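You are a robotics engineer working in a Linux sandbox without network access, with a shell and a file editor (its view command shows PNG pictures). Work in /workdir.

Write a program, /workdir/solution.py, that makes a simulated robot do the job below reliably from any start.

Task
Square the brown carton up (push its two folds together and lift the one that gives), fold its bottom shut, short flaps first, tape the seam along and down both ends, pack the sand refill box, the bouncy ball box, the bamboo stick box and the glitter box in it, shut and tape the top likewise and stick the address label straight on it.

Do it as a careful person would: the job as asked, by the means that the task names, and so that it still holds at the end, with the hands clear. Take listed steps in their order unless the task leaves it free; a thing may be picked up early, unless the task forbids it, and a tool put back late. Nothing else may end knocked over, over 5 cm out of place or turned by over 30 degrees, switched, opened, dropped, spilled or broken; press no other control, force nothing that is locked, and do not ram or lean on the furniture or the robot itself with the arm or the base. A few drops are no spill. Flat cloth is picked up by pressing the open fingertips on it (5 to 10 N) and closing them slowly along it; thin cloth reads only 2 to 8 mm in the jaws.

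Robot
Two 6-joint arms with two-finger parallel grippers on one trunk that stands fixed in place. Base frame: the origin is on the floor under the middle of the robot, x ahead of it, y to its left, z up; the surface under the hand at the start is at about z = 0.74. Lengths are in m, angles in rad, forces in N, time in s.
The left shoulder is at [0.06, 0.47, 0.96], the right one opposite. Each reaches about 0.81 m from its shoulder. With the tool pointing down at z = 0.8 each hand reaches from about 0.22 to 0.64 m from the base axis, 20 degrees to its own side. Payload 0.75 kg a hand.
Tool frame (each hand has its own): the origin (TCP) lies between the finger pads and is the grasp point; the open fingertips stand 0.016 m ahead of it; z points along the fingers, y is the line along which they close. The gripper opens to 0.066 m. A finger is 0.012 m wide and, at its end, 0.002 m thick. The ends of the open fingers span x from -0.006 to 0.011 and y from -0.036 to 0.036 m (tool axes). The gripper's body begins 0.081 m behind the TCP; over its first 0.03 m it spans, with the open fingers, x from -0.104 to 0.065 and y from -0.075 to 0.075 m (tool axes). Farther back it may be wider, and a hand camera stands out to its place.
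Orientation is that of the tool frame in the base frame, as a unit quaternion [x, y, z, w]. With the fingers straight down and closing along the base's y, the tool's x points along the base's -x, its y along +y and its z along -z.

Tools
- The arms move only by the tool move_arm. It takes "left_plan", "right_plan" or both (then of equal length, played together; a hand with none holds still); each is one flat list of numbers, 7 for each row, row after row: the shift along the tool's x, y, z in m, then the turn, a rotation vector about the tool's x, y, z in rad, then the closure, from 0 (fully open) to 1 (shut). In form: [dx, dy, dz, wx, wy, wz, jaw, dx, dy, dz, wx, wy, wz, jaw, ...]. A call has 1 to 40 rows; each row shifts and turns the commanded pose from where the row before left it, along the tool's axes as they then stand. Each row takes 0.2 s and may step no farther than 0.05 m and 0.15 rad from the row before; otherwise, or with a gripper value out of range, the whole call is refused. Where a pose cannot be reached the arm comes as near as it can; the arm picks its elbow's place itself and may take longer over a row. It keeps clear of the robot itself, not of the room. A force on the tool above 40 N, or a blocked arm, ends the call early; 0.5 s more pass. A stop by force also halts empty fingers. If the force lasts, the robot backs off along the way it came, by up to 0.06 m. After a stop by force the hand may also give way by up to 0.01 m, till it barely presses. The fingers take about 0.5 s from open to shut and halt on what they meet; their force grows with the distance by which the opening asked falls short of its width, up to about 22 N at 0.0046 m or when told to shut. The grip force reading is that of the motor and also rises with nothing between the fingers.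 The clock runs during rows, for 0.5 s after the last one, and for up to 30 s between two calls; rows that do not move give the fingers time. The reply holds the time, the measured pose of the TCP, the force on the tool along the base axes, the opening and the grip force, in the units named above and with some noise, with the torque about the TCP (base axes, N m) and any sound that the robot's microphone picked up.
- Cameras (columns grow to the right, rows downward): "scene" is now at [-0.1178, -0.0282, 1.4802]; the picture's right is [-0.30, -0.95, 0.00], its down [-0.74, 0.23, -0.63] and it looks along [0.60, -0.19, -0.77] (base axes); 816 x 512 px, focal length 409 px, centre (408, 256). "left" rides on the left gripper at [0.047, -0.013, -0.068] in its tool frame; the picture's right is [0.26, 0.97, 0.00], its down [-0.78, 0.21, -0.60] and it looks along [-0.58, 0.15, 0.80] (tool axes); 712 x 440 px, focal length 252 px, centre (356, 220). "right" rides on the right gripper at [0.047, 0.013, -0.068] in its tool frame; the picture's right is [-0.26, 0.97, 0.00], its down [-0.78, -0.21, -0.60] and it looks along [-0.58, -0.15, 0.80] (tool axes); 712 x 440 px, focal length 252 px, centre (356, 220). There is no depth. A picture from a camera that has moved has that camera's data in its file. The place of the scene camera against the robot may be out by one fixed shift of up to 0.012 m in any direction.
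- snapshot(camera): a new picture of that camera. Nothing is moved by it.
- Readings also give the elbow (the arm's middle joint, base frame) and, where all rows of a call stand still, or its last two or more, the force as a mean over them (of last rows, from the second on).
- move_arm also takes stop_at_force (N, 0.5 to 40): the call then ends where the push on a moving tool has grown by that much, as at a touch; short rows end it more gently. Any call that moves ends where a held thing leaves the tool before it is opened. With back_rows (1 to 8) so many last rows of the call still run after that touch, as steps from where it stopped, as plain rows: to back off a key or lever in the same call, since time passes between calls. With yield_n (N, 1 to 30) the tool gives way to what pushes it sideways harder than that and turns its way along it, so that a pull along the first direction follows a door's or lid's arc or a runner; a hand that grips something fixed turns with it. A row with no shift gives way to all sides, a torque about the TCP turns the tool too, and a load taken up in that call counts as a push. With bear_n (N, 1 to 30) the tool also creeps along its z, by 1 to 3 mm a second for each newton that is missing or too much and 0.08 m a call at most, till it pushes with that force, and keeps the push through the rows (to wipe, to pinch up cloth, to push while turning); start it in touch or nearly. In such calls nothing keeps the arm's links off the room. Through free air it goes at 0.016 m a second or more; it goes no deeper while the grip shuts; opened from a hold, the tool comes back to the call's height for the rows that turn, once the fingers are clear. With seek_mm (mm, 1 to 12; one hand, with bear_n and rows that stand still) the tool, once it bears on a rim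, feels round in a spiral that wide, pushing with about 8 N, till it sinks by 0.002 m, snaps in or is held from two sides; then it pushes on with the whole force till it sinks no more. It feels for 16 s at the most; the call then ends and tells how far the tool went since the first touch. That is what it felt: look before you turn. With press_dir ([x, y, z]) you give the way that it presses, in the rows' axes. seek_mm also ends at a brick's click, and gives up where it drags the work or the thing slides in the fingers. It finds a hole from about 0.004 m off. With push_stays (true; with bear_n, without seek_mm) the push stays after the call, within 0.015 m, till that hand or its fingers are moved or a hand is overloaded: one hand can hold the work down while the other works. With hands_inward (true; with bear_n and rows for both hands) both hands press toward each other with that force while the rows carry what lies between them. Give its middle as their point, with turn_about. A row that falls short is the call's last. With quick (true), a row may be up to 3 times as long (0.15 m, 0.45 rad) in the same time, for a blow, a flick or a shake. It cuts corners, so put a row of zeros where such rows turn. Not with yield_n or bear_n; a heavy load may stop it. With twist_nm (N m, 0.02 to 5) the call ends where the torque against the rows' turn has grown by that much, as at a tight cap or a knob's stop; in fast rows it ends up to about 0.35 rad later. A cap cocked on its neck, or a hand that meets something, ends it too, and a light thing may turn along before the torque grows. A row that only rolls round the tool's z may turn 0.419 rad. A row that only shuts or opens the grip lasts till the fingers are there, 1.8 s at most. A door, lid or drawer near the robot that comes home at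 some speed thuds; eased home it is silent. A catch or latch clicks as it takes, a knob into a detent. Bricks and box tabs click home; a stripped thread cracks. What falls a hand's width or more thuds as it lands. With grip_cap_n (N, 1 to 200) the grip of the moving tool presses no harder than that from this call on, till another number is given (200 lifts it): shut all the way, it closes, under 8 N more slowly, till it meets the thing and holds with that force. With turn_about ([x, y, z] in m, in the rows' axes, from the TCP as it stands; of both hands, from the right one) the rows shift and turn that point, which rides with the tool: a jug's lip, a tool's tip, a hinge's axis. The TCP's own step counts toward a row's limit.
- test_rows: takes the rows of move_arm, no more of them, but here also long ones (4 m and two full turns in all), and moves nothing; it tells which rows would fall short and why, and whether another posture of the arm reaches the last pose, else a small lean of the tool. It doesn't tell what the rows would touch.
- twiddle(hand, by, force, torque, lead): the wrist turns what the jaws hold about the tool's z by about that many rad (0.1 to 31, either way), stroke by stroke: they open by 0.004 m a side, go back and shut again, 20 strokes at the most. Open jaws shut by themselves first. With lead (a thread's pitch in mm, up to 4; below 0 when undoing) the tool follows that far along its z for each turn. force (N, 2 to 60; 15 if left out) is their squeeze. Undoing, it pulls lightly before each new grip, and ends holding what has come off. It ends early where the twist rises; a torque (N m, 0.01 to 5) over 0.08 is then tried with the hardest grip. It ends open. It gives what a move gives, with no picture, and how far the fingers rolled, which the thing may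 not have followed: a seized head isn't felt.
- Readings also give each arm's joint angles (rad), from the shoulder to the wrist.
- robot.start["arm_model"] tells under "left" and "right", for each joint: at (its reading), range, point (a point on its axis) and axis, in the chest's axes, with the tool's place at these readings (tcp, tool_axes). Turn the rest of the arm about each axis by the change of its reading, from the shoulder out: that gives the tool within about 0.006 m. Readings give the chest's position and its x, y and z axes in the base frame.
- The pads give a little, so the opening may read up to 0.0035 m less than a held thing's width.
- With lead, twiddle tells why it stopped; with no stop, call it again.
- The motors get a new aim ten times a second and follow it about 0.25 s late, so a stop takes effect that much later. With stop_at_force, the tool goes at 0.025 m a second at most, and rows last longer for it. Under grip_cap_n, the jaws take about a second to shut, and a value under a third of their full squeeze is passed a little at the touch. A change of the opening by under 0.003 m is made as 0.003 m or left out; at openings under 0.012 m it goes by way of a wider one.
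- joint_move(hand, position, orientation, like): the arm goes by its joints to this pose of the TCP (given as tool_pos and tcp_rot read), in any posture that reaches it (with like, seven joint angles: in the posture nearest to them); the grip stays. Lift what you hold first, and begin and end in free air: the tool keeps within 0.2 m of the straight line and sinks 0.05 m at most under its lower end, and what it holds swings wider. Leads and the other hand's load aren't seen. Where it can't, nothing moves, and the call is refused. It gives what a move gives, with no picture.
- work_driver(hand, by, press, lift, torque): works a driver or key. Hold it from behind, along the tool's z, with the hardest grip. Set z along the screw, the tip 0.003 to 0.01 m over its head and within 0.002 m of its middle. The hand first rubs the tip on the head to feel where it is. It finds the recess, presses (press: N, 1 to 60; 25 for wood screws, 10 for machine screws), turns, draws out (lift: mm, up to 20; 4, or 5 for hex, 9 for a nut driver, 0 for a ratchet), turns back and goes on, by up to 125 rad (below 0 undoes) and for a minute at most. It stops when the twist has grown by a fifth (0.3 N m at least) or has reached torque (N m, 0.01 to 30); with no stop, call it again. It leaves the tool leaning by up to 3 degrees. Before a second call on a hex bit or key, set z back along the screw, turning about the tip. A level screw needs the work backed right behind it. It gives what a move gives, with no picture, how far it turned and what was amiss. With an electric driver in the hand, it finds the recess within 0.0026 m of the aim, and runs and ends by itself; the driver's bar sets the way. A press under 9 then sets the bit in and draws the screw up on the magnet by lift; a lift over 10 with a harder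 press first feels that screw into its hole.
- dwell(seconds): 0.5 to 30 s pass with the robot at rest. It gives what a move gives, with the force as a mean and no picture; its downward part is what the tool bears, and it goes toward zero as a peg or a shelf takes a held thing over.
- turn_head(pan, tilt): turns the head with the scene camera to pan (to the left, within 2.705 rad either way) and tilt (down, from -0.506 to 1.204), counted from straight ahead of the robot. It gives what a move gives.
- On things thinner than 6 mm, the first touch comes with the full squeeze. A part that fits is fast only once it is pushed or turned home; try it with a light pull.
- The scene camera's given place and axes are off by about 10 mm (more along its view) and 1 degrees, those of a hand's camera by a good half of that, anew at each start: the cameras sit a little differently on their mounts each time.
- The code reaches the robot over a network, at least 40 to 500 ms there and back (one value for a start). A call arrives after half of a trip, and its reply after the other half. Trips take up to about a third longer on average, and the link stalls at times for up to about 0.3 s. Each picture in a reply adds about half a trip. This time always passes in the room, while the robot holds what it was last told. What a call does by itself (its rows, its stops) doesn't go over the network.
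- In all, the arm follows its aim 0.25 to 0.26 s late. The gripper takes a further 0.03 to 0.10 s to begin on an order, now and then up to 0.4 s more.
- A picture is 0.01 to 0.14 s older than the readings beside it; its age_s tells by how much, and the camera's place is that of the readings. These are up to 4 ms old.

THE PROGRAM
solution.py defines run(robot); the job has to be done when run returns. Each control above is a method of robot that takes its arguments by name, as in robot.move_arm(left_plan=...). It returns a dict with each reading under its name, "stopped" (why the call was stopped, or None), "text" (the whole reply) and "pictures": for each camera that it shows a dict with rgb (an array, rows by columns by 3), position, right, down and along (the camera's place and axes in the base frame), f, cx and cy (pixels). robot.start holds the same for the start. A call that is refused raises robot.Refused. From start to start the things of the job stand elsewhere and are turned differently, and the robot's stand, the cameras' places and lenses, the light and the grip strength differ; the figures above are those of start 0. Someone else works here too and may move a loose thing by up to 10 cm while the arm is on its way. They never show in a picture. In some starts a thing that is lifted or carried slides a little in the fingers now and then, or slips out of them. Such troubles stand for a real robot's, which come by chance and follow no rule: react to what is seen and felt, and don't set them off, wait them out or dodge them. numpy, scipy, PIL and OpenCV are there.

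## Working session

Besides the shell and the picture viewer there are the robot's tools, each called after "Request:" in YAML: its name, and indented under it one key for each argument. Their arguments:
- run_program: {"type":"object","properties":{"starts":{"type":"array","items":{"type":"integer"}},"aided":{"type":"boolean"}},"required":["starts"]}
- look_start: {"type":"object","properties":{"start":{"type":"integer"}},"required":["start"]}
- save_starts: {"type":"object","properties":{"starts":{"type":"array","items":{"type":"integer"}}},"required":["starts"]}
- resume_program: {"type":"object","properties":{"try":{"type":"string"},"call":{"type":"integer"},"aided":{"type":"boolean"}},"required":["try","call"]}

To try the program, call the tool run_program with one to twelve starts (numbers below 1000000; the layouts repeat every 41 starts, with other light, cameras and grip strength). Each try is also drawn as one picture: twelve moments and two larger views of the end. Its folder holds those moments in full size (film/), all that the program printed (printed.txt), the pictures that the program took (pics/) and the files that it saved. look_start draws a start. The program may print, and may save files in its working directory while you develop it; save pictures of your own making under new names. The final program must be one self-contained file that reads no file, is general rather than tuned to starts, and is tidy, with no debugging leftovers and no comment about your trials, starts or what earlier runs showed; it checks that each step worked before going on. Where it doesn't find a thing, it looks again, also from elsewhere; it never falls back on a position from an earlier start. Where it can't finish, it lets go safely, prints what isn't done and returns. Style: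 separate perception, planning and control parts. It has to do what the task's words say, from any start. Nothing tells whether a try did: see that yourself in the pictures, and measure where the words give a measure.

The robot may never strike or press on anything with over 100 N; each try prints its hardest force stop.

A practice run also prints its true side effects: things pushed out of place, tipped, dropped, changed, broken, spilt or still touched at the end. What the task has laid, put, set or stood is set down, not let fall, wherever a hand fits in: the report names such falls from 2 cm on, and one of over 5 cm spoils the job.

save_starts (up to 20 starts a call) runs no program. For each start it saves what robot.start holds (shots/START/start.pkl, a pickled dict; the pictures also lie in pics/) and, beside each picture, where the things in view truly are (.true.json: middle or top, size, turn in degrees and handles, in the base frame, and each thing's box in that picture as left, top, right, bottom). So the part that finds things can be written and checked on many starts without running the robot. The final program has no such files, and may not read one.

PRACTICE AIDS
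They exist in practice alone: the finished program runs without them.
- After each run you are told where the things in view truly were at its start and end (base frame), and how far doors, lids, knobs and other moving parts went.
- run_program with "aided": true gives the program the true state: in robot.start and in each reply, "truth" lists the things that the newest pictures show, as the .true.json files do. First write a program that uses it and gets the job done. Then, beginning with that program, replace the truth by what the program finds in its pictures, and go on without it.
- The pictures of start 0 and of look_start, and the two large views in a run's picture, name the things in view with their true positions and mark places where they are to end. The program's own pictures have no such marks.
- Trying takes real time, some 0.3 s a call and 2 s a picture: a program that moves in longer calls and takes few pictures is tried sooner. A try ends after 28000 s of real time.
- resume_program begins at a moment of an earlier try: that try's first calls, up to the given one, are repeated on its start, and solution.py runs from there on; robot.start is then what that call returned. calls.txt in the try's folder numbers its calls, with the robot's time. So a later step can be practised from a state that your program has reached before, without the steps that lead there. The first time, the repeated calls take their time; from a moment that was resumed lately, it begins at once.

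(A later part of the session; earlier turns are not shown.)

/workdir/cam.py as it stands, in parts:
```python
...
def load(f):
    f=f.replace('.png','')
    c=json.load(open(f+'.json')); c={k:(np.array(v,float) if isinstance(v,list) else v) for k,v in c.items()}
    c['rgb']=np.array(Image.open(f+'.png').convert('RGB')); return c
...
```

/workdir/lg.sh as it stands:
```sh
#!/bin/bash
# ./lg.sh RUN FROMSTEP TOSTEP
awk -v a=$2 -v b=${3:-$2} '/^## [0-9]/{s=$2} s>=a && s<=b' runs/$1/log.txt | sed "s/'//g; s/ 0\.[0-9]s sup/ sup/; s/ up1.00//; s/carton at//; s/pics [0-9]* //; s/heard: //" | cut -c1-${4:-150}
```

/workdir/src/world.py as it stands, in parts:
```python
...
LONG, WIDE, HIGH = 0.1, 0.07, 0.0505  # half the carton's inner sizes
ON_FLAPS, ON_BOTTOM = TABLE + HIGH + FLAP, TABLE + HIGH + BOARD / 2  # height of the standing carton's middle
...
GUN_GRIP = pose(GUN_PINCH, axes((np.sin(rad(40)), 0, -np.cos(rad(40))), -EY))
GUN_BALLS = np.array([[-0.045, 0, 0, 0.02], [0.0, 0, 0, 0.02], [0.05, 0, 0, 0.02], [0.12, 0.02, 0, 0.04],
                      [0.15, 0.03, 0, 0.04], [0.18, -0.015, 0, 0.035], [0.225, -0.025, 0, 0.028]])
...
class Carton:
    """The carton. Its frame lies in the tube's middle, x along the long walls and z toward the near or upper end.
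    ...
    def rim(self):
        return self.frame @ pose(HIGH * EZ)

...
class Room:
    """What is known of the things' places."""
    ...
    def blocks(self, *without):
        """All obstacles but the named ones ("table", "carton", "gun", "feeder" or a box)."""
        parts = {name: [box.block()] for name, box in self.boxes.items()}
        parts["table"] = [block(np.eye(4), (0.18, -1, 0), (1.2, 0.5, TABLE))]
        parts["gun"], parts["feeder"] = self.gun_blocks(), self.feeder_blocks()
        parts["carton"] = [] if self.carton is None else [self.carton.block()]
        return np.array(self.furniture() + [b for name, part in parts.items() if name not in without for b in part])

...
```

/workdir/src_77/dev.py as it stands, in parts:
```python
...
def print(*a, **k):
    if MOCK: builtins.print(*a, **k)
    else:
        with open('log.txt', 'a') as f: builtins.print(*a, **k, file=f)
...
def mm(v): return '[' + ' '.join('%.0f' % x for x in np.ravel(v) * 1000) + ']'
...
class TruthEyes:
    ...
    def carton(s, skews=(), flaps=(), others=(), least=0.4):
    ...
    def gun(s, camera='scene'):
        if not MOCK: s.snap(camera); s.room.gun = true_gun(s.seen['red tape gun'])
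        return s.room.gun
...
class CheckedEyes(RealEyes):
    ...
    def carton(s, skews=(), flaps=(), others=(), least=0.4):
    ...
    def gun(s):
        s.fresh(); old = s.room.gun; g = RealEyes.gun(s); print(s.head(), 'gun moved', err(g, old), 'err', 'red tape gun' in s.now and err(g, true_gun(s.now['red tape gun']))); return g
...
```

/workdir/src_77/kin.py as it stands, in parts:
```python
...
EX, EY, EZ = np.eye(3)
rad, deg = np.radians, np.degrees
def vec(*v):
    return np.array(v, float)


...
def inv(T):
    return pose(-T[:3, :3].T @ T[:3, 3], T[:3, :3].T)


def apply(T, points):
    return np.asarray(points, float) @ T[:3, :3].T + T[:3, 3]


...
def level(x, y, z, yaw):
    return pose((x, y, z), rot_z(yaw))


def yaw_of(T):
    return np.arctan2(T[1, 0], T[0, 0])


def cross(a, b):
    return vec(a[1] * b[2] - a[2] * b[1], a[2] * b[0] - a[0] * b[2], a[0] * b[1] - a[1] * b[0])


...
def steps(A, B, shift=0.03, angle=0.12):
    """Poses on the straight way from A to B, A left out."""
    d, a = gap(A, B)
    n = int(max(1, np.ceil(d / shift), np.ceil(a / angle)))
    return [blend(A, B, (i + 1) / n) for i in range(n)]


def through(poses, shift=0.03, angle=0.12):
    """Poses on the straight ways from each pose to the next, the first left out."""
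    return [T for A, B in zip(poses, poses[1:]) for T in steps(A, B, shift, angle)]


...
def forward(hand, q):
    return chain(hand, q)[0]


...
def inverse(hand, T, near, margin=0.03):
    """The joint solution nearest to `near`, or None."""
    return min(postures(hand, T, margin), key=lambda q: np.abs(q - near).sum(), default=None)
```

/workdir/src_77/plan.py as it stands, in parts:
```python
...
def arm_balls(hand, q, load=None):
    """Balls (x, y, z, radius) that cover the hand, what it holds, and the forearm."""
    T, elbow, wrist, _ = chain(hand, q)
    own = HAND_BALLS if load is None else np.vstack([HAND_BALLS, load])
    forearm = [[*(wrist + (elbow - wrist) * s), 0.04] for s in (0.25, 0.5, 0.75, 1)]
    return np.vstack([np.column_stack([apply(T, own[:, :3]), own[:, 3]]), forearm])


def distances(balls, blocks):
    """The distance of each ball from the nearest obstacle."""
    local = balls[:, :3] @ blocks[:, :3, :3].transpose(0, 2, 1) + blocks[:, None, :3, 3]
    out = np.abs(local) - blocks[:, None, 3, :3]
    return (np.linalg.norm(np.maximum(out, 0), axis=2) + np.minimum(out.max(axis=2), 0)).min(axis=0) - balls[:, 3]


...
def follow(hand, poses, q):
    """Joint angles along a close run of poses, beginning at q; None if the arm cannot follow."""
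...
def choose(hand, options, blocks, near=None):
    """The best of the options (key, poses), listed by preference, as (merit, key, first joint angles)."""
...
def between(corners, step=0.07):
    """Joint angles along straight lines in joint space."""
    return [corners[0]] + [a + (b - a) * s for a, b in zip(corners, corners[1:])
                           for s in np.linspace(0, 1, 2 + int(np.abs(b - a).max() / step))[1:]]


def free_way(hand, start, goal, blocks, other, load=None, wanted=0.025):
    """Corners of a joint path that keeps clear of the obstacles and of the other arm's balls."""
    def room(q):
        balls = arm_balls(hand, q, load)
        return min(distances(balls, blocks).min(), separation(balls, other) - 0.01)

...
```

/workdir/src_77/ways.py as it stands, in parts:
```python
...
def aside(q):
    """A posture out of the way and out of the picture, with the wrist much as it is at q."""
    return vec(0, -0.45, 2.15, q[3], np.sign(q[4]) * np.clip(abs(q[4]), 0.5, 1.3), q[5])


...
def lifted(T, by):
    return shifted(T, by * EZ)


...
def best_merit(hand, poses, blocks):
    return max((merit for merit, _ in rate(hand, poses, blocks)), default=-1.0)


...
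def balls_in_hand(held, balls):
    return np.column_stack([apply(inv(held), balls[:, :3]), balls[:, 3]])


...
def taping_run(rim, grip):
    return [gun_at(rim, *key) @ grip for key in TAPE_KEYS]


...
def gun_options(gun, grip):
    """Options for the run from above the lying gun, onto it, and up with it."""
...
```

```bash
cd /workdir; sed -n '/^class Eyes/,$p' src/see.py
```

```text
class Eyes:
    """Takes the pictures and keeps the room's record of the things up to date."""

    SURE = 0.55

    def __init__(self, robot, rig, room):
        self.robot, self.rig, self.room = robot, rig, room
        self.calibration = np.zeros(len(CALIBRATION_SPREAD))

    def view(self, camera, hide_loads=True):
        reading = {**self.rig.reading, **self.robot.snapshot(camera=camera)}
        return View(camera, reading, self.calibration, {hand: self.rig.arms[hand].load if hide_loads else None for hand in HANDS})

    def views_of(self, point):
        """Pictures from the head, and from each hand that is near the point and faces it."""
        def faces(T):
            way = apply(inv(T), point) - HAND_CAMERA
            return np.linalg.norm(way) < 0.38 and unit(way) @ HAND_CAMERA_AXIS > 0.55

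        return [self.view(camera) for camera in ["scene"] + [hand for hand in HANDS if faces(self.rig.pose(hand))]]

    def record(self, models):
        room, things = self.room, {name: model.thing() for name, model in models.items()}
        room.carton, room.gun, room.feeder = (things.get(name) for name in ("carton", "gun", "label"))
        room.boxes = {name: things[name] for name in BOX_SIZES if name in things}

    def survey(self, stand_back):
        """Find all things, and calibrate the arms and cameras on them."""
        finders = {"carton": find_flat_carton, "gun": find_gun, "label": find_label,
                   **{name: partial(find_box, name=name) for name in BOX_SIZES}}
        missing = list(finders)
        for attempt, pan in enumerate((0, 0, 0.15, -0.15)):
            self.robot.turn_head(pan=HEAD_PAN + pan, tilt=HEAD_TILT)
            stand_back()
            first = self.view("scene")
            self.room.table_front, self.room.leaflet_front, self.room.table_left = table_bounds(first)
            fits = {name: find([first]) for name, find in finders.items()}
            models = {name: model for name, (merit, model) in fits.items() if merit > 0.65}
            if "carton" not in models:
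                continue
            self.record(models)
            views = self.hand_views(stand_back, 6 + attempt)
            views.insert(0, self.view("scene"))
            if any(model.support(views[:1]) < 0.5 * model.support([first]) for model in models.values()):
                continue
            calibration = calibrated(views, list(models.values()), self.calibration)
            for view in views:
                view.calibrate(calibration)
            models = {name: models[name] if name in models and models[name].support(views) > self.SURE else find(views)[1]
                      for name, find in finders.items()}
            missing = [name for name, model in models.items() if model is None or model.support(views) < 0.45]
            if not missing:
                self.calibration = calibration
                for hand in HANDS:
                    self.rig.set_offset(hand, calibration[CALIBRATION[hand]][:6])
                self.room.table_front, self.room.leaflet_front, self.room.table_left = table_bounds(views[0])
                return self.record(models)
        raise Trouble(f"the {' and the '.join(missing)} cannot be found")

    def hand_views(self, stand_back, count):
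        rig, views = self.rig, []
        blocks = np.vstack([self.room.blocks(), [block(np.eye(4), (0.18, -1, 0), (1.2, 0.5, 0.785))]])
        for hand in HANDS:
            for q in survey_postures(hand, self.room.carton.frame[:3, 3], blocks, rig.arms[hand].aim, count):
                with suppress(Trouble):
                    rig.travel(blocks, **{hand: q})
                views.append(self.view(hand))
            stand_back()
        return views

    def followed(self, name, views, models, find, least=0.4):
        """The model that fits best where it was expected; failing that, the thing is searched for afresh."""
        model = max((model.fit(views) for model in models), key=lambda m: m.merit(views))
        if model.support(views) < self.SURE:
            model = max([model] + [m for m in find(views)[1:] if m is not None], key=lambda m: m.merit(views))
        if model.support(views) < least:
            raise Trouble(f"the {name} is not in sight")
        return model

    def carton(self, skews=(), flaps=(), others=(), least=0.4):
        """The carton. It may have been opened to one of the skews, have had the listed flaps folded, or be one of the others."""
        old = self.room.carton
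        guesses = [Carton.lying_on(old.ground(), rad(skew)) for skew in skews] or [old, *others]
        views, spread = self.views_of(old.frame[:3, 3]), 0.1 if skews else 0.04

        def search(views):
            places = [shifted(old.frame, (x, y, 0))[:3, 3] for x, y in product(np.linspace(-0.1, 0.1, 5), repeat=2)]
            models = [carton_model(guess, spread) for guess in guesses]
            return [None] + [m.search(views[:1], places, m.x[2] + vec(-0.5, 0, 0.5)).fit(views) for m in models]

        model = self.followed("carton", views, [carton_model(guess, spread) for guess in guesses], search, least)
        for k in flaps:
            model.scan(views, 4 + k, np.arange(-42, 100, 6), 3 * k + 1)
        self.room.carton = model.fit(views, (6, 4)).thing()
        return self.room.carton

    def shut_on_top(self, carton):
        """Whether an evenly lit face is seen where a shut end would be uppermost, and not the shaded inside."""
        view, (x, y) = self.view("scene"), np.meshgrid(np.linspace(-0.085, 0.085, 30), np.linspace(-0.055, 0.055, 20))
        top = level(*carton.frame[:2, 3], ON_FLAPS + HIGH, yaw_of(carton.frame))
        uv = view.pixels(apply(view.inward @ top, np.dstack([x, y, 0 * x])))
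        shade = sample(view.brightness, uv)[sample(view.blind, uv) == 0]
        return len(shade) > 100 and np.percentile(shade, 15) > 0.8 * np.percentile(shade, 90)

    def box(self, name):
        old = self.room.boxes[name]
        find = partial(find_box, name=name, floors=(TABLE, STAND), tumbled=True, others=self.room.gun_blocks())
        self.room.boxes[name] = box = self.followed(name, self.views_of(old.frame[:3, 3]), [box_model(name, old)], find).thing()
        if box.frame[:3, 0] @ old.frame[:3, 0] < 0:
            box.frame = box.frame @ level(0, 0, 0, np.pi)
        return box

    def gun(self):
        views = self.views_of(apply(self.room.gun, ROLL))
        self.room.gun = self.followed("tape gun", views, [gun_model(self.room.gun)], find_gun).thing()
        if views[-1].camera == "right":
            model = near_gun_model(self.room.gun).fit(views[-1:], (12, 6, 4, 4))
            if model.support(views[-1:]) > self.SURE:
                self.room.gun = model.thing()
        return self.room.gun

    def everything(self):
        """Look for all loose things anew."""
        room = self.room
        looks = [self.carton] * (room.carton is not None) + [self.gun] * (room.gun is not None)
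        for look in looks + [partial(self.box, name) for name in room.boxes]:
            with suppress(Trouble):
                look()

    def grip_on_gun(self, grip):
        """The tool's pose in the frame of the gun that it holds."""
        tool, views = self.rig.pose("right"), [self.view(camera, False) for camera in ("right", "scene")]
        views[0].blind[1:-1, 1:-1] = 0
        return inv(held_gun_model(tool @ inv(grip)).fit(views, (40, 24, 12, 8, 4, 4)).thing()) @ tool

    def feeder(self):
        old = self.room.feeder
        self.room.feeder = self.followed("label", self.views_of(old[:3, 3]), [label_model(old)], find_label).thing()
        return self.room.feeder

    def label_waits(self):
        """Whether the label lies on the feeder."""
        with suppress(Trouble):
            return self.feeder() is not None
        return False

    def label_in_hand(self, hold):
        """By how many degrees the label is turned in the left hand, or None if it is not seen there."""
        views, frame = [self.view("scene", False)], self.rig.pose("left") @ inv(hold)
        models = [held_label_model(frame) for _ in range(3)]
        for model, yaw in zip(models, (0, 0.2, -0.2)):
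            model.x[5] = yaw
        model = max((model.fit(views, (20, 12, 8, 6, 4, 4)) for model in models), key=lambda m: m.merit(views))
        return deg(model.x[5]) if model.merit(views) > 0.75 else None

    def label_on(self, rim):
        """The label's frame in that of the carton's top, or None if it does not lie there."""
        views, top = self.views_of(rim[:3, 3]), lifted(rim, BOARD)
        places = [apply(top, (x, y, 0)) for x, y in product((-0.03, 0, 0.03), (-0.02, 0.02))]
        model = label_model(top).search(views[:1], places, yaw_of(top) + vec(-0.3, 0, 0.3)).fit(views, (10, 6, 4))
        return inv(rim) @ model.thing() if model.merit(views) > 0.7 else None

    def shows(self, name, box):
        """Whether the box's colour is seen on its top face."""
        top = box.corners()[None, 1::2]
        return any((view.mask(BOX_COLOURS[name]) * view.painted(apply(view.inward, top)) * (1 - view.blind)).sum()
                   > 0.00025 * (view.f / np.linalg.norm(apply(view.inward, top[0, 0]))) ** 2 for view in self.views_of(top[0, 0]))
```

```bash
cd /workdir; cat > t_.py <<'E'
from u2 import *
import re
for n in (12,13,14,16,17,18,19,22,23,28):
  D=pickle.load(open(f'runs/078_start{n}/states.pkl','rb'))
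  for step in (6,13):
    if step not in D: continue
    d=pickle.loads(D[step]['state']); room=Room(); room.__dict__.update(d['room']); now=d['arms']['right']['aim']
    m,kind,q=choose('right',gun_options(room.gun,GUN_GRIP),room.blocks('gun','table'),now)
    run=dict(gun_options(room.gun,GUN_GRIP))[kind]; q1=follow('right',through(run),q)[-1]
    g=room.gun; room.gun=None; rim=room.carton.rim(); load=balls_in_hand(GUN_GRIP,GUN_BALLS)
    m2,_,q2=choose('right',[(None,taping_run(rim,GUN_GRIP))],room.blocks('carton','table'),q1)
    w=free_way('right',q1,q2,room.blocks(),arm_balls('left',aside(d['arms']['left']['aim'])),load)
    tor=[]
    for qq in between(w,0.25):
        T=forward('right',qq); G=T@inv(GUN_GRIP); lever=apply(G,(0.11,0.015,0))-T[:3,3]
        tor.append(np.cross(lever,-EZ)@T[:3,1])
    print(n,step,mm(g[:2,3]),'%.0f'%deg(yaw_of(g)),kind,'m%.1f'%m,'flip' if q1[4]*q2[4]<0 else '    ',mm(tor))
E
timeout 200 python3 t_.py; ./lg.sh 078_start28 6 6 150 | head -12
```

```text
12 6 [380 -475] 5 (7, 50, 28) m0.9      [-32 -32 -38 -45 -50 -55 -58 -59 -58 -54 -49 -41 -31 -21 -9 2 2 2]
12 13 [386 -485] 19 (0, 50, 28) m1.0      [-32 -32 -39 -45 -50 -55 -58 -59 -58 -54 -48 -41 -31 -21 -9 2 2 2]
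13 6 [368 -522] 25 (0, 50, 28) m1.0      [-32 -32 -39 -45 -51 -56 -58 -59 -58 -54 -48 -40 -31 -21 -9 2 2 2]
13 13 [378 -522] 26 (0, 50, 28) m1.0      [-32 -32 -38 -43 -49 -53 -56 -58 -58 -57 -53 -48 -42 -34 -26 -16 -7 2 2]
14 6 [385 -525] -8 (14, 50, 28) m0.9      [-32 -32 -38 -44 -50 -55 -58 -59 -58 -54 -49 -41 -32 -21 -10 2 2]
16 6 [331 -452] 6 (7, 50, 28) m1.0      [-32 -32 -38 -45 -50 -55 -58 -59 -58 -54 -49 -41 -31 -21 -9 2 2 2]
16 13 [340 -465] 20 (0, 50, 28) m1.0      [-32 -32 -39 -45 -51 -55 -58 -59 -58 -54 -48 -41 -31 -21 -9 2 2 2]
17 6 [365 -528] 22 (0, 50, 28) m1.0      [-32 -32 -39 -45 -51 -55 -58 -59 -58 -54 -48 -40 -31 -20 -9 2 2]
17 13 [376 -535] 25 (0, 50, 28) m1.0      [-32 -32 -38 -44 -49 -53 -56 -58 -58 -57 -53 -48 -42 -34 -26 -16 -7 2 2]
18 6 [423 -526] 20 (0, 50, 28) m1.0      [-32 -32 -39 -45 -50 -55 -58 -59 -58 -54 -48 -41 -31 -21 -9 2 2]
18 13 [428 -530] 21 (0, 50, 28) m1.0      [-32 -32 -39 -45 -51 -55 -58 -59 -57 -54 -48 -40 -31 -20 -9 2 2 2]
19 6 [392 -569] 14 (0, 50, 28) m1.0      [-32 -32 -39 -45 -51 -55 -58 -59 -58 -54 -48 -40 -31 -20 -9 2 2]
## 6 tape the bottom: t320 call 201 real 616
t332 sr sup0.86 gun moved [3 -5 -1]0.6 err [4 -0 -1]0.2
t348 sl sup0.85 [385 -116 861] yaw131 th90 fl[87 49 86 36] err [2 0 -1]0.0 th-1 [-7 -4 -1 1] 
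t348 gun in hand: tilt 55.4 at [49 0 3] o22 f33 true tilt 56.6 (world 97) roller off [-3 3 -2]
!! TROUBLE t348 tape the bottom the tape gun has slipped in the fingers []
t363 sr sup0.88 gun moved [2 -0 0]0.4 err [3 -0 -1]0.6
t373 s sup0.90 [385 -116 861] yaw131 th90 fl[87 49 86 36] err [3 1 -1]0.0 th-0 [-7 2 -1 0] 
t373 s sup0.93 gun moved [-3 4 1]-0.3 err False
t373 s sup0.84 bouncy [-12 -56 850] moved [5 -1 0]-0.5 err [5 1 0]-0.5
t373 s sup0.90 sand r [-15 33 851] moved [2 -2 0]-0.2 err [6 2 0]-0.2
t373 s sup0.83 bamboo [97 -55 848] moved [16 -0 0]0.4 err [13 2 0]0.4
t373 s sup0.75 glitte [93 34 849] moved [12 -1 0]-0.3 err [5 1 0]-0.3Traceback (most recent call last):
  File "/workdir/t_.py", line 12, in <module>
    w=free_way('right',q1,q2,room.blocks(),arm_balls('left',aside(d['arms']['left']['aim'])),load)
  File "/workdir/solution.py", line 1066, in free_way
    ends = room(start), room(goal)
                        ~~~~^^^^^^
  File "/workdir/solution.py", line 1054, in room
    balls = arm_balls(hand, q, load)
  File "/workdir/solution.py", line 975, in arm_balls
    T, elbow, wrist, _ = chain(hand, q)
                         ~~~~~^^^^^^^^^
  File "/workdir/solution.py", line 149, in chain
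    R1 = rot_z(q[0])
               ~^^^
TypeError: 'NoneType' object is not subscriptable
```

```bash
cd /workdir; grep -n "JOINT_LOW\|JOINT_HIGH" src/kin.py | head -3; cat > t_.py <<'E'
from u2 import *
import re
def lever(q):
    T=forward('right',q); G=T@inv(GUN_GRIP); return np.cross(apply(G,(0.11,0.015,0))-T[:3,3],-EZ)@T[:3,1]
for n in (12,14,16,22,28):
    D=pickle.load(open(f'runs/078_start{n}/states.pkl','rb'))
    d=pickle.loads(D[6]['state']); room=Room(); room.__dict__.update(d['room']); now=d['arms']['right']['aim']
    O=gun_options(room.gun,GUN_GRIP)
    m,kind,q=choose('right',O,room.blocks('gun','table'),now)
    print(n,mm(room.gun[:2,3]),'%.0f'%deg(yaw_of(room.gun)),kind,[round(best_merit('right',r,room.blocks('gun','table')),1) for k,r in O])
    run=dict(O)[kind]; q1=follow('right',through(run),q)[-1]
    g=room.gun; room.gun=None; rim=level(0.37,-0.125,ON_FLAPS+HIGH,rad(128)); load=balls_in_hand(GUN_GRIP,GUN_BALLS)
    m2,_,q2=choose('right',[(None,taping_run(rim,GUN_GRIP))],room.blocks('carton','table'),q1)
    print('  ',q,q1,q2)
    A,B=forward('right',q1),forward('right',q2)
    S=steps(lifted(A,0.08),lifted(B,0.05),0.05,0.2); qq=q1
    for T in S:
        qq=inverse('right',T,qq,margin=-1) if qq is not None else None
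        print('     ',qq, mm((T@inv(GUN_GRIP))[2,2]))
E
timeout 200 python3 t_.py 2>&1 | head -60
```

```text
118:JOINT_LOW = vec(-3.05, -1.81, 0.04, -3.05, -1.83, -3.05)
119:JOINT_HIGH = vec(3.05, 1.22, 3.10, 3.05, 2.19, 3.05)
160:        if np.all(q > JOINT_LOW + margin) and np.all(q < JOINT_HIGH - margin):
12 [380 -475] 5 (7, 50, 28) [np.float64(0.5), -1.0, -1.0, -1.0, np.float64(0.9), -1.0, -1.0, -1.0, -1.0, -1.0, -1.0, -1.0, 1.0, np.float64(0.9), -1.0, -1.0, -1.0, -1.0, np.float64(0.8), -1.0]
   [-0.124  0.181  2.537  2.432  0.322  0.43 ] [-0.376  0.159  2.021  0.823  1.171  2.658] [-0.218  0.625  1.548  1.35   1.366 -0.945]
      [-0.353  0.094  1.82   0.763  1.397  3.063] [454]
      [-0.335  0.152  1.758  0.774  1.44  -3.016] [338]
      [-0.321  0.209  1.7    0.795  1.481 -2.817] [224]
      [-0.309  0.264  1.646  0.825  1.518 -2.623] [116]
      [-0.3    0.316  1.599  0.863  1.548 -2.432] [18]
      [-0.293  0.363  1.559  0.907  1.571 -2.243] [-66]
      [-0.286  0.406  1.527  0.956  1.583 -2.057] [-133]
      [-0.28   0.443  1.503  1.009  1.586 -1.874] [-180]
      [-0.273  0.473  1.489  1.064  1.578 -1.694] [-205]
      [-0.265  0.498  1.482  1.12   1.56  -1.516] [-207]
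      [-0.256  0.516  1.482  1.175  1.532 -1.341] [-186]
      [-0.246  0.528  1.489  1.229  1.495 -1.168] [-144]
      [-0.233  0.536  1.5    1.28   1.448 -0.996] [-81]
      [-0.218  0.539  1.512  1.327  1.395 -0.824] [0]
14 [385 -525] -8 (14, 50, 28) [-1.0, -1.0, -1.0, -1.0, np.float64(0.7), -1.0, -1.0, -1.0, -1.0, -1.0, np.float64(0.6), -1.0, np.float64(0.9), -1.0, -1.0, -1.0, -1.0, -1.0, np.float64(0.8), -1.0]
   [-0.312  0.205  2.491  2.229  0.334  0.559] [-0.526  0.207  1.951  0.799  1.216  2.644] [-0.218  0.625  1.548  1.35   1.366 -0.945]
      [-0.487  0.135  1.76   0.745  1.431  3.049] [460]
      [-0.454  0.183  1.706  0.75   1.467 -3.02 ] [350]
      [-0.425  0.233  1.654  0.767  1.503 -2.814] [242]
      [-0.401  0.282  1.606  0.793  1.536 -2.612] [139]
      [-0.38   0.328  1.563  0.829  1.564 -2.416] [45]
      [-0.361  0.372  1.527  0.872  1.584 -2.223] [-36]
      [-0.345  0.412  1.498  0.921  1.595 -2.035] [-101]
      [-0.329  0.446  1.478  0.975  1.597 -1.851] [-148]
      [-0.313  0.476  1.466  1.033  1.587 -1.67 ] [-174]
      [-0.297  0.499  1.463  1.092  1.568 -1.494] [-180]
      [-0.28   0.517  1.467  1.152  1.538 -1.322] [-164]
      [-0.261  0.529  1.478  1.212  1.499 -1.154] [-128]
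      [-0.241  0.536  1.494  1.27   1.451 -0.988] [-73]
      [-0.218  0.539  1.512  1.327  1.395 -0.824] [0]
16 [331 -452] 6 (7, 50, 28) [-1.0, -1.0, -1.0, -1.0, np.float64(1.0), -1.0, -1.0, -1.0, -1.0, -1.0, np.float64(0.5), -1.0, 1.0, -1.0, -1.0, -1.0, -1.0, -1.0, 1.0, -1.0]
   [-0.036  0.088  2.712  2.683  0.376  0.233] [-0.359  0.013  2.218  0.839  1.137  2.617] [-0.218  0.625  1.548  1.35   1.366 -0.945]
      [-0.335 -0.055  2.003  0.769  1.371  3.04 ] [453]
      [-0.317  0.017  1.935  0.781  1.409 -3.044] [336]
      [-0.304  0.087  1.869  0.803  1.448 -2.85 ] [221]
      [-0.294  0.153  1.807  0.833  1.484 -2.659] [112]
      [-0.286  0.217  1.75   0.87   1.515 -2.47 ] [13]
      [-0.28   0.275  1.698  0.914  1.539 -2.283] [-72]
      [-0.275  0.329  1.653  0.963  1.555 -2.097] [-138]
      [-0.27   0.377  1.614  1.015  1.562 -1.913] [-185]
      [-0.265  0.418  1.583  1.07   1.559 -1.729] [-210]
      [-0.259  0.454  1.559  1.126  1.545 -1.547] [-211]
      [-0.252  0.483  1.541  1.18   1.521 -1.366] [-190]
      [-0.242  0.507  1.528  1.233  1.488 -1.186] [-146]
      [-0.231  0.525  1.519  1.283  1.445 -1.005] [-82]
      [-0.218  0.539  1.512  1.327  1.395 -0.824] [0]
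22 [422 -551] -0 (7, 50, 28) [np.float64(0.5), -1.0, -1.0, -1.0, np.float64(0.8), -1.0, -1.0, -1.0, -1.0, -1.0, -1.0, -1.0, 1.0, 1.0, -1.0, -1.0, -1.0, -1.0, -1.0, -1.0]
   [-0.342  0.286  2.334  1.962  0.314  0.799] [-0.52   0.33   1.762  0.78   1.269  2.688] [-0.218  0.625  1.548  1.35   1.366 -0.945]
      [-0.486  0.265  1.579  0.739  1.479  3.076] [459]
      [-0.456  0.304  1.532  0.746  1.517 -2.995] [349]
      [-0.429  0.345  1.489  0.764  1.554 -2.788] [239]
      [-0.406  0.384  1.45   0.792  1.586 -2.586] [135]
      [-0.386  0.422  1.418  0.829  1.611 -2.389] [41]
      [-0.368  0.456  1.395  0.873  1.627 -2.196] [-40]
      [-0.351  0.485  1.38   0.923  1.634 -2.009] [-106]
      [-0.335  0.509  1.376  0.977  1.629 -1.826] [-152]
      [-0.318  0.527  1.381  1.034  1.614 -1.648] [-179]
      [-0.302  0.54   1.395  1.093  1.588 -1.475] [-184]
```

```bash
cd /workdir; cat > t_.py <<'E'
from u2 import *
import re
def lever(q):
    T=forward('right',q); G=T@inv(GUN_GRIP); return np.cross(apply(G,(0.11,0.015,0))-T[:3,3],-EZ)@T[:3,1]
cases=[]
for n in (12,14,16,18,22,28):
    D=pickle.load(open(f'runs/078_start{n}/states.pkl','rb'))
    d=pickle.loads(D[6]['state']); room=Room(); room.__dict__.update(d['room']); now=d['arms']['right']['aim']
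    O=gun_options(room.gun,GUN_GRIP)
    m,kind,q=choose('right',O,room.blocks('gun','table'),now)
    run=dict(O)[kind]; q1=follow('right',through(run),q)[-1]
    room.gun=None; rim=level(0.37,-0.125,ON_FLAPS+HIGH,rad(128)); load=balls_in_hand(GUN_GRIP,GUN_BALLS)
    room.carton=Carton(lifted(rim,-HIGH),flaps=[[84,42,84,42],[0]*4])
    R=taping_run(rim,GUN_GRIP); m2,_,q2=choose('right',[(None,R)],room.blocks('carton','table'),q1); q3=follow('right',through(R),q2)[-1]
    cases.append((room,q1,q2,q3))
print(q1,q2,q3)
for T in R: q2=follow('right',steps(forward('right',q2),T),q2)[-1]; print(q2)
res=[]
for a,b,c,d,e in product((-0.5,-0.3),(-0.1,0.15,0.4),(1.5,1.8),(1.6,1.9,2.2),(1.0,1.3,1.6)):
    worst=0; cl=1
    for room,q1,q2,q3 in cases[:2]:
        A,B=vec(a,b,c,d,e,q1[5]),vec(a,b,c,d,e,-0.5)
        w=between([q1,A,B,q2],0.3)+between([q3,B],0.3)
        worst=max(worst,max(abs(lever(q)) for q in w[2:]))
        cl=min(cl,min(distances(arm_balls('right',q,load),room.blocks()).min() for q in between([A,B],0.3)))
    res.append((worst,cl,(a,b,c,d,e)))
for r in sorted(res)[:14]: print(mm(r[:2]),r[2],mm(forward('right',vec(*r[2],0))[:3,2:].T))
a,b,c,d,e=sorted(res)[0][2]
for room,q1,q2,q3 in cases:
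    A,B=vec(a,b,c,d,e,q1[5]),vec(a,b,c,d,e,-0.5)
    print(mm([lever(q) for q in between([q1,A,B,q2],0.3)]), mm([lever(q) for q in between([q3,B],0.3)]))
E
timeout 200 python3 t_.py 2>&1 | head -60
```

```text
[-0.747  0.342  1.743  0.734  1.355  2.604] [-0.218  0.625  1.548  1.35   1.366 -0.945] [ 1.565  0.494  0.795 -0.93   1.511  0.54 ]
[-0.218  0.625  1.548  1.35   1.366 -0.945]
[-0.169  0.591  1.685  1.402  1.308 -1.041]
[-0.169  0.507  1.666  1.376  1.327 -0.936]
[ 0.522 -0.183  1.846  0.186  0.619 -0.243]
[ 1.051 -0.115  1.771 -0.601  0.769  0.588]
[ 1.382  0.134  1.509 -0.882  1.093  0.798]
[ 1.666  0.81   0.841 -1.259  1.613  0.484]
[ 1.654  0.811  1.039 -1.26   1.54   0.67 ]
[ 1.599  0.563  1.196 -1.08   1.357  0.838]
[ 1.565  0.494  0.795 -0.93   1.511  0.54 ]
[25 187] (-0.5, 0.15, 1.5, 2.2, 1.0) [833 320 451 580 -599 1314]
[25 171] (-0.3, 0.15, 1.5, 2.2, 1.0) [753 479 451 595 -493 1314]
[26 188] (-0.3, -0.1, 1.8, 2.2, 1.0) [774 473 421 527 -472 1310]
[26 202] (-0.5, -0.1, 1.8, 2.2, 1.0) [852 310 421 517 -565 1310]
[30 5] (-0.3, 0.4, 1.5, 2.2, 1.0) [842 452 294 663 -514 1175]
[30 46] (-0.5, 0.4, 1.5, 2.2, 1.0) [915 275 294 643 -633 1175]
[30 135] (-0.3, 0.15, 1.5, 1.9, 1.0) [770 595 228 599 -470 1270]
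[30 130] (-0.5, 0.15, 1.5, 1.9, 1.0) [873 430 228 588 -577 1270]
[30 174] (-0.5, 0.15, 1.5, 1.9, 1.3) [693 661 289 552 -531 1282]
[30 173] (-0.3, 0.15, 1.5, 1.9, 1.3) [548 785 289 554 -432 1282]
[31 68] (-0.5, 0.15, 1.8, 2.2, 1.0) [928 269 260 581 -600 1189]
[31 12] (-0.3, 0.15, 1.8, 2.2, 1.0) [856 447 260 596 -494 1189]
[31 214] (-0.5, 0.15, 1.5, 2.2, 1.3) [647 534 544 543 -556 1333]
[31 196] (-0.3, 0.15, 1.5, 2.2, 1.3) [528 652 544 550 -459 1333]
[-32 -30 -22 -11 3 18 8 -2 -10 -15 -17 -17 -13 -7 1 11 22 19 12 2] [3 -10 -19 -24 -25 -21 -14 -5 5 13 19 22]
[-32 -30 -23 -12 2 18 7 -2 -10 -15 -17 -17 -13 -7 1 11 22 19 12 2] [3 -10 -19 -24 -25 -21 -14 -5 5 13 19 22]
[-32 -30 -23 -12 2 17 6 -3 -10 -15 -17 -17 -13 -7 1 11 22 19 12 2] [3 -10 -19 -24 -25 -21 -14 -5 5 13 19 22]
[-32 -32 -25 -14 0 17 6 -3 -10 -15 -17 -17 -13 -7 1 11 22 19 12 2] [3 -10 -19 -24 -25 -21 -14 -5 5 13 19 22]
[-32 -30 -22 -11 4 19 9 -1 -9 -15 -17 -17 -14 -7 1 11 22 19 12 2] [3 -10 -19 -24 -25 -21 -14 -5 5 13 19 22]
[-32 -32 -26 -15 -0 16 6 -3 -10 -15 -18 -17 -13 -7 1 11 22 19 12 2] [3 -10 -19 -24 -25 -21 -14 -5 5 13 19 22]
```

```bash
cd /workdir; python3 - <<'E'
s=open('t_.py').read().split("print(q1,q2,q3)")[0]
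s+='''
res=[]
for v in product((-0.4,-0.1),(-0.45,-0.25,0),(1.8,2.15),(1.7,2.0,2.3),(1.0,1.3,1.6),(0.6,1.0,1.4)):
    worst=0; cl=1; far=0; V=vec(*v)
    for room,q1,q2,q3 in cases[1:2]:
        w=between([q1,V,q2],0.3)+between([q3,V],0.3)
        worst=max(worst,max(abs(lever(q)) for q in w[1:]))
        B=[arm_balls('right',q,load) for q in w]
        cl=min(cl,distances(arm_balls('right',V,load),room.blocks()).min()); far=max((b[b[:,2]>1.05,0]+b[b[:,2]>1.05,3]).max(initial=0) for b in B)
    if far<0.66: res.append((worst,cl,far,v))
for r in sorted(res)[:14]: print(mm(r[:3]),r[3],mm(forward('right',vec(*r[3]))[:3,2:].T))
V=vec(*sorted(res)[0][3])
for room,q1,q2,q3 in cases:
    print(mm([lever(q) for q in between([q1,V,q2],0.3)]), mm([lever(q) for q in between([q3,V],0.3)]))
'''
open('t_.py','w').write(s)
E
timeout 200 python3 t_.py 2>&1 | head -60
```

```text
[44 211 658] (-0.1, -0.25, 2.15, 2.3, 1.3, 0.6) [530 669 521 432 -363 1272]
[45 225 646] (-0.1, -0.45, 2.15, 2.3, 1.6, 0.6) [131 736 664 306 -345 1350]
[45 223 652] (-0.4, -0.45, 2.15, 2.3, 1.6, 0.6) [343 664 664 332 -423 1350]
[46 246 653] (-0.1, -0.45, 1.8, 2.0, 1.6, 1.0) [-28 916 399 269 -309 1402]
[46 223 659] (-0.4, -0.45, 2.15, 2.0, 1.3, 1.0) [633 684 363 390 -419 1290]
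[46 225 654] (-0.1, -0.45, 2.15, 2.0, 1.3, 1.0) [403 840 363 360 -324 1290]
[47 225 625] (-0.1, -0.45, 2.15, 2.0, 1.6, 0.6) [115 902 416 303 -312 1301]
[47 223 624] (-0.4, -0.45, 2.15, 2.0, 1.6, 0.6) [377 828 416 338 -391 1301]
[47 238 652] (-0.1, 0, 1.8, 2.0, 1.6, 0.6) [156 898 412 441 -326 1274]
[48 211 644] (-0.1, -0.25, 2.15, 2.0, 1.3, 0.6) [468 834 293 420 -330 1227]
[48 204 656] (-0.4, -0.25, 2.15, 2.0, 1.3, 0.6) [694 658 293 445 -443 1227]
[48 225 657] (-0.1, -0.45, 2.15, 2.0, 1.0, 1.0) [654 703 278 410 -352 1273]
[48 204 645] (-0.4, -0.25, 2.15, 2.3, 1.6, 0.6) [463 613 640 399 -452 1296]
[48 211 631] (-0.1, -0.25, 2.15, 2.3, 1.6, 0.6) [261 723 640 378 -352 1296]
[-32 -37 -41 -43 -41 -35 -24 -10 -13 -12 -9 -5 -1 2] [3 -10 -23 -33 -40 -43 -43 -40 -35 -27 -19 -10]
[-32 -37 -42 -44 -41 -35 -24 -10 -13 -12 -9 -5 -1 2] [3 -10 -23 -33 -40 -43 -43 -40 -35 -27 -19 -10]
[-32 -37 -42 -43 -42 -35 -24 -10 -13 -12 -9 -5 -1 2] [3 -10 -23 -33 -40 -43 -43 -40 -35 -27 -19 -10]
[-32 -38 -43 -45 -42 -34 -23 -10 -13 -12 -9 -5 -1 2] [3 -10 -23 -33 -40 -43 -43 -40 -35 -27 -19 -10]
[-32 -37 -42 -43 -41 -34 -23 -10 -13 -12 -9 -5 -1 2] [3 -10 -23 -33 -40 -43 -43 -40 -35 -27 -19 -10]
[-32 -38 -43 -45 -42 -34 -23 -10 -13 -12 -9 -5 -1 2] [3 -10 -23 -33 -40 -43 -43 -40 -35 -27 -19 -10]
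```

```bash
cd /workdir; python3 - <<'E'
s=open('t_.py').read().split("res=[]")[0]
s+='''
res=[]
for v in product((-0.4,-0.15),(-0.45,-0.25,0),(2.0,2.25),(1.9,2.1,2.3),(1.2,1.5),(2.0,2.5),(0,-0.5)):
    V=[vec(*v[:5],v[5]),vec(*v[:5],v[6])]
    for room,q1,q2,q3 in cases[1:2]:
        w=between([q1,*V,q2],0.3)+between([q3,V[1]],0.3)
        worst=max(abs(lever(q)) for q in w[1:])
        B=[arm_balls('right',q,load) for q in w]
        cl=min(distances(arm_balls('right',q,load),room.blocks()).min() for q in between(V,0.4)); far=max((b[b[:,2]>1.05,0]+b[b[:,2]>1.05,3]).max(initial=0) for b in B)
        top=max(b[:,2].max() for b in B)
    if far<0.68: res.append((worst,cl,far,top,v))
for r in sorted(res)[:16]: print(mm(r[:4]),r[4],mm(forward('right',vec(*r[4][:6]))[:3,2:].T))
'''
open('t_.py','w').write(s)
E
timeout 200 python3 t_.py 2>&1 | head -60
```

```text
[31 246 679 1530] (-0.15, -0.45, 2.0, 2.1, 1.2, 2.5, 0) [469 743 478 374 -355 1358]
[31 203 667 1467] (-0.15, -0.45, 2.25, 2.3, 1.2, 2.5, -0.5) [592 613 522 391 -380 1292]
[31 200 670 1467] (-0.4, -0.45, 2.25, 2.3, 1.2, 2.5, -0.5) [726 448 522 403 -464 1292]
[32 200 659 1430] (-0.4, -0.45, 2.25, 2.1, 1.2, 2.5, -0.5) [737 562 376 405 -442 1263]
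[32 203 653 1430] (-0.15, -0.45, 2.25, 2.1, 1.2, 2.5, -0.5) [575 727 376 388 -357 1263]
[32 197 628 1385] (-0.15, -0.45, 2.25, 1.9, 1.2, 2.5, -0.5) [548 809 211 382 -341 1230]
[32 200 641 1385] (-0.4, -0.45, 2.25, 1.9, 1.2, 2.5, -0.5) [732 648 211 404 -424 1230]
[32 200 671 1467] (-0.4, -0.45, 2.25, 2.3, 1.2, 2.0, -0.5) [726 448 522 403 -464 1292]
[32 203 667 1467] (-0.15, -0.45, 2.25, 2.3, 1.2, 2.0, -0.5) [592 613 522 391 -380 1292]
[32 246 679 1530] (-0.15, -0.45, 2.0, 2.1, 1.2, 2.5, -0.5) [469 743 478 374 -355 1358]
[32 246 671 1486] (-0.15, -0.45, 2.0, 1.9, 1.2, 2.5, -0.5) [484 819 309 377 -340 1324]
[32 246 671 1486] (-0.15, -0.45, 2.0, 1.9, 1.2, 2.5, 0) [484 819 309 377 -340 1324]
[32 246 674 1486] (-0.4, -0.45, 2.0, 1.9, 1.2, 2.5, -0.5) [671 674 309 400 -422 1324]
[32 246 674 1486] (-0.4, -0.45, 2.0, 1.9, 1.2, 2.5, 0) [671 674 309 400 -422 1324]
[33 200 657 1430] (-0.4, -0.45, 2.25, 2.1, 1.2, 2.0, -0.5) [737 562 376 405 -442 1263]
[33 203 650 1430] (-0.15, -0.45, 2.25, 2.1, 1.2, 2.0, -0.5) [575 727 376 388 -357 1263]
```

```bash
cd /workdir; sed -n '/^class Model/,/^class Eyes/p' src/see.py | head -330
```

```text
class Model:
    """A thing that is built from a few numbers; for a thing that lies loose the first three are its x, y and yaw."""

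    def __init__(self, build, shapes_of, x, spread):
        self.build, self.shapes_of, self.x, self.spread = build, shapes_of, np.array(x, float), np.array(spread, float)

    def thing(self):
        return self.build(self.x)

    def shapes(self, x):
        return self.shapes_of(self.build(x))

    def sights(self, views, x):
        shapes = self.shapes(x)
        return [(view, colour, apply(view.inward, parts)) for view in views for colour, parts in shapes]

    def fit(self, views, reaches=(24, 12, 6, 4)):
        self.x = refine(partial(self.sights, views), self.x, self.spread, reaches)
        return self

    def support(self, views):
        """The share of the outline that the pictures bear out; low where little of it is in view."""
        outlines = [Outline(*sight) for sight in self.sights(views, self.x)]
        agree = np.concatenate([outline.agreement()[outline.outer] for outline in outlines])
        return agree.sum() / (len(agree) + 6)

    def merit(self, views):
        """The support, and half as much again where the thing's colours fill its outline."""
        shapes = self.shapes(self.x)
        area = sum((view.painted(apply(view.inward, parts)) > view.blind).sum() for view in views for _, parts in shapes)
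        return self.support(views) + 0.5 * sum(view.overlap(shapes) for view in views) / (area + 50)

    def search(self, views, places, yaws):
        """Take the place and yaw at which the thing best covers its colours."""
        def score(x):
            shapes = self.shapes(x)
            return sum(view.overlap(shapes) * (1 if view.camera == "scene" else 0.1) for view in views)

        seeds = sorted((np.r_[place[:2], yaw, self.x[3:]] for place in places for yaw in yaws), key=score)[-2:]
        step = np.r_[0.012, 0.012, 0.12, np.zeros(len(self.x) - 3)]
        step[3:4] = 0.5 * self.spread[3:4]
        self.x = max((climb(score, seed, step) for seed in seeds), key=score)
        return self

    def scan(self, views, index, values, part):
        """Take the value of one number at which most of a part's outline meets edges."""
        def score(value):
            x = np.where(np.arange(len(self.x)) == index, value, self.x)
            outlines = [Outline(*sight, only=part) for sight in self.sights(views, x)]
            return sum((outline.agreement(0.005) - 0.5).sum() for outline in outlines)

        self.x[index] = max(values, key=lambda v: score(v) - ((v - self.x[index]) / self.spread[index]) ** 2)


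def prism(middle, radius, *heights):
    return np.array([[[*(middle[:2] + radius * vec(np.cos(a), np.sin(a))), z]
                      for z in heights for a in np.linspace(0, 2 * np.pi, 24, endpoint=False)]])


GUN_SHAPES = [("red", CORNERS[None] * (0.0636, 0.0095, 0.015) + (0.005, 0.001, 0)), ("red", prism(ROLL, 0.038, 0.024)),
              ("tape", prism(ROLL, ROLL_RADIUS, -0.025, 0.024))]
PLACE_SPREAD = (0.03, 0.03, 0.3)


def numbers(frame):
    return [frame[0, 3], frame[1, 3], yaw_of(frame)]


def gun_shapes(frame):
    return [(colour, apply(frame, parts)) for colour, parts in GUN_SHAPES]


def gun_model(frame):
    return Model(lambda x: level(x[0], x[1], GUN_Z, x[2]) @ pose(-ROLL), gun_shapes, numbers(frame @ pose(ROLL)), PLACE_SPREAD)


def near_gun_model(frame):
    """The gun as one hand sees it, whose own height is not quite known."""
    return Model(lambda x: level(x[0], x[1], x[3], x[2]) @ pose(-ROLL), gun_shapes, [*numbers(frame @ pose(ROLL)), GUN_Z],
                 (*PLACE_SPREAD, 0.01))


def held_gun_model(frame):
    """The gun as it may have slid and turned in the fingers."""
    return Model(lambda x: frame @ pose(GUN_PINCH) @ twist(x) @ pose(-GUN_PINCH), gun_shapes, np.zeros(6),
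                 (0.005, 0.001, 0.004, 0.015, 0.1, 0.015))


def label_model(frame):
    corners = CORNERS[None, ::2] * LABEL_HALF
    return Model(lambda x: level(x[0], x[1], frame[2, 3], wrap(x[2], np.pi)), lambda T: [("white", apply(T, corners))],
                 numbers(frame), PLACE_SPREAD)


def held_label_model(frame):
    """The label that droops from the fingertips at the frame; the numbers are its shift, its turn and its droop."""
    def strips(x):
        T, found = frame @ twist(x[:6]) @ pose(-PINCHED * EX), []
        for length, share in ((0.026, 0.6), (0.026, 0.4), (0.062, 0)):
            found.append(apply(T, (CORNERS + EX) * (length / 2, LABEL_HALF[1], 0.0002)))
            T = T @ pose(length * EX, rot_y(share * x[6]))
        return np.array(found)

    return Model(strips, lambda parts: [("white", parts)], [0, 0, 0, 0, 0, 0, 0.35], (0.006, 0.006, 0.003, 0.04, 0.06, 0.15, 0.2))


def box_model(name, box):
    return Model(lambda x: Box(level(x[0], x[1], box.frame[2, 3], x[2]), box.size),
                 lambda b: [(BOX_COLOURS[name], b.corners()[None])], numbers(box.frame), PLACE_SPREAD)


def carton_model(carton, skew_spread=0.04, flap_spread=4):
    def lying(x):
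        return Carton.lying_on(level(x[0], x[1], TABLE, x[2]) @ pose(WIDE * np.cos(x[3]) * EY), x[3])

    def standing(x):
        return Carton(level(x[0], x[1], carton.frame[2, 3], x[2]), x[3], [x[4:], carton.flaps[1]])

    def shapes(c):
        return [("card", c.panels())]

    if carton.lies():
        return Model(lying, shapes, [*carton.frame[:2, 3], yaw_of(carton.ground()), carton.skew], (*PLACE_SPREAD, skew_spread))
    return Model(standing, shapes, [*numbers(carton.frame), carton.skew, *carton.flaps[0]],
                 np.r_[PLACE_SPREAD, skew_spread, np.ones(4) * flap_spread])


def found(views, model_for, colour, z, yaws, most=4, within=lambda place: True):
    """The best fit of a thing to any patch of its colour in the robot's reach, as (merit, model)."""
    best, places = (-np.inf, None), []
    for place in (view.on_plane(uv, z) for view in views for uv in view.blobs(colour)[:3 * most]):
        if -0.15 < place[0] < 0.74 and -0.74 < place[1] < 0.45 and within(place) and all(np.linalg.norm(place - p) > 0.03 for p in places):
            places.append(place)
    for place in places[:most]:
        model = model_for().search(views, [place], yaws).fit(views, (10, 6, 4))
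        best = max(best, (model.merit(views), model), key=lambda k: k[0])
    return best


def slot_darkness(view, ground):
    """How dark the flat carton is where the slots between its upper flaps should be."""
    x, y = np.meshgrid(np.r_[np.linspace(-0.11, -0.06, 8), np.linspace(0.06, 0.11, 8)], np.linspace(-0.052, -0.028, 25))
    uv = view.pixels(apply(view.inward @ ground, np.dstack([x, y, np.full(x.shape, 0.01)])))
    shade, seen = sample(view.brightness, uv), sample(view.blind, uv).max(axis=0) == 0
    return (1 - shade.min(axis=0) / np.median(shade, axis=0))[seen].sum() / (seen.sum() + 1)


def table_bounds(view):
    """The x of the table's near edge and of the foot of the leaflet, and the y of the table's left edge."""
    xs, ys = np.arange(0.18, 0.85, 0.003), np.arange(-0.6, 0.5, 0.003)
    x, y = np.meshgrid(xs, ys, indexing="ij")
    uv = view.pixels(apply(view.inward, np.dstack([x, y, np.full(x.shape, TABLE)])))
    table = cv2.morphologyEx((sample(view.mask("table"), uv) > 0.5).astype(np.uint8), cv2.MORPH_OPEN, np.ones((3, 3)))
    _, patches, stats, _ = cv2.connectedComponentsWithStats(table)
    if len(stats) < 2:
        raise Trouble("the table is not in sight")
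    main = patches == 1 + np.argmax(stats[1:, cv2.CC_STAT_AREA])
    front, left = xs[np.argmax(main.sum(axis=1) > 25)], ys[::-1][np.argmax(main.sum(axis=0)[::-1] > 25)]
    ends = (table * x).max(axis=0)[(ys > left - 0.6) & (ys < left - 0.25)]
    return front, np.median(ends), left


def calibrated(views, models, calibration):
    """Fit the calibration and the things' places to many pictures at once."""
    cuts = np.cumsum([len(calibration)] + [len(model.x) for model in models])[:-1]
    last = {}

    def remembered(key, function, x):
        if key not in last or not np.array_equal(last[key][0], x):
            last[key] = x, function()
        return last[key][1]

    def sights(x):
        own, *rest = np.split(x, cuts)
        shapes = [shape for model, y in zip(models, rest) for shape in remembered(model, partial(model.shapes, y), y)]
        inward = [remembered(view, partial(view.placed, own), own[CALIBRATION[view.camera]]) for view in views]
        return [(view, colour, apply(T, parts)) for view, T in zip(views, inward) for colour, parts in shapes]

    x = refine(sights, np.concatenate([calibration] + [model.x for model in models]),
               np.concatenate([CALIBRATION_SPREAD] + [model.spread for model in models]), (45, 30, 18, 10, 6, 4, 3))
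    calibration, *rest = np.split(x, cuts)
    for model, y in zip(models, rest):
        model.x = y
    return calibration


# --------------------------------------------- perception: keeping up to date

HEAD_PAN, HEAD_TILT = -0.15, 1.0
FLAT = rad(2)


def yaws_to(end, step):
    return rad(np.arange(0, end, step))


def find_flat_carton(views):
    flat = Carton.lying_on(pose(TABLE * EZ), FLAT)
    merit, model = found(views, partial(carton_model, flat, 0.005), "card", TABLE, yaws_to(180, 15))
    if model is not None:
        turned = model.x + np.pi * (np.arange(4) == 2)
        model.x = max((model.x, turned), key=lambda x: slot_darkness(views[0], model.build(x).ground()))
    return merit, model


def find_gun(views):
    return found(views, partial(gun_model, np.eye(4)), "tape", GUN_Z + 0.01, yaws_to(360, 20))


def find_label(views):
    merit, model = found(views, partial(label_model, pose(LABEL_Z * EZ)), "white", LABEL_Z, yaws_to(180, 20), 6,
                         lambda p: p[0] > 0.35 and p[1] > -0.3)
    return merit - 0.45, model


def find_box(views, name, floors=(TABLE,), tumbled=False, others=()):
    """A box on one of the floors, but not within other things; `tumbled` allows for any face being up."""
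    def possible(z, place):
        return (place[0] < 0.187) == (z == STAND) and (len(others) == 0 or clearance(place, np.array(others)) > 0.012)

    a, b, c = BOX_SIZES[name]
    fits = [found(views, partial(box_model, name, Box(pose((z + size[2] / 2) * EZ), size)), BOX_COLOURS[name], z + 0.02,
                  yaws_to(180, 20), within=partial(possible, z))
            for z in floors for size in [(a, b, c), (a, c, b), (b, c, a)][:3 if tumbled else 1]]
    return max(fits, key=lambda k: k[0])


class Eyes:
```

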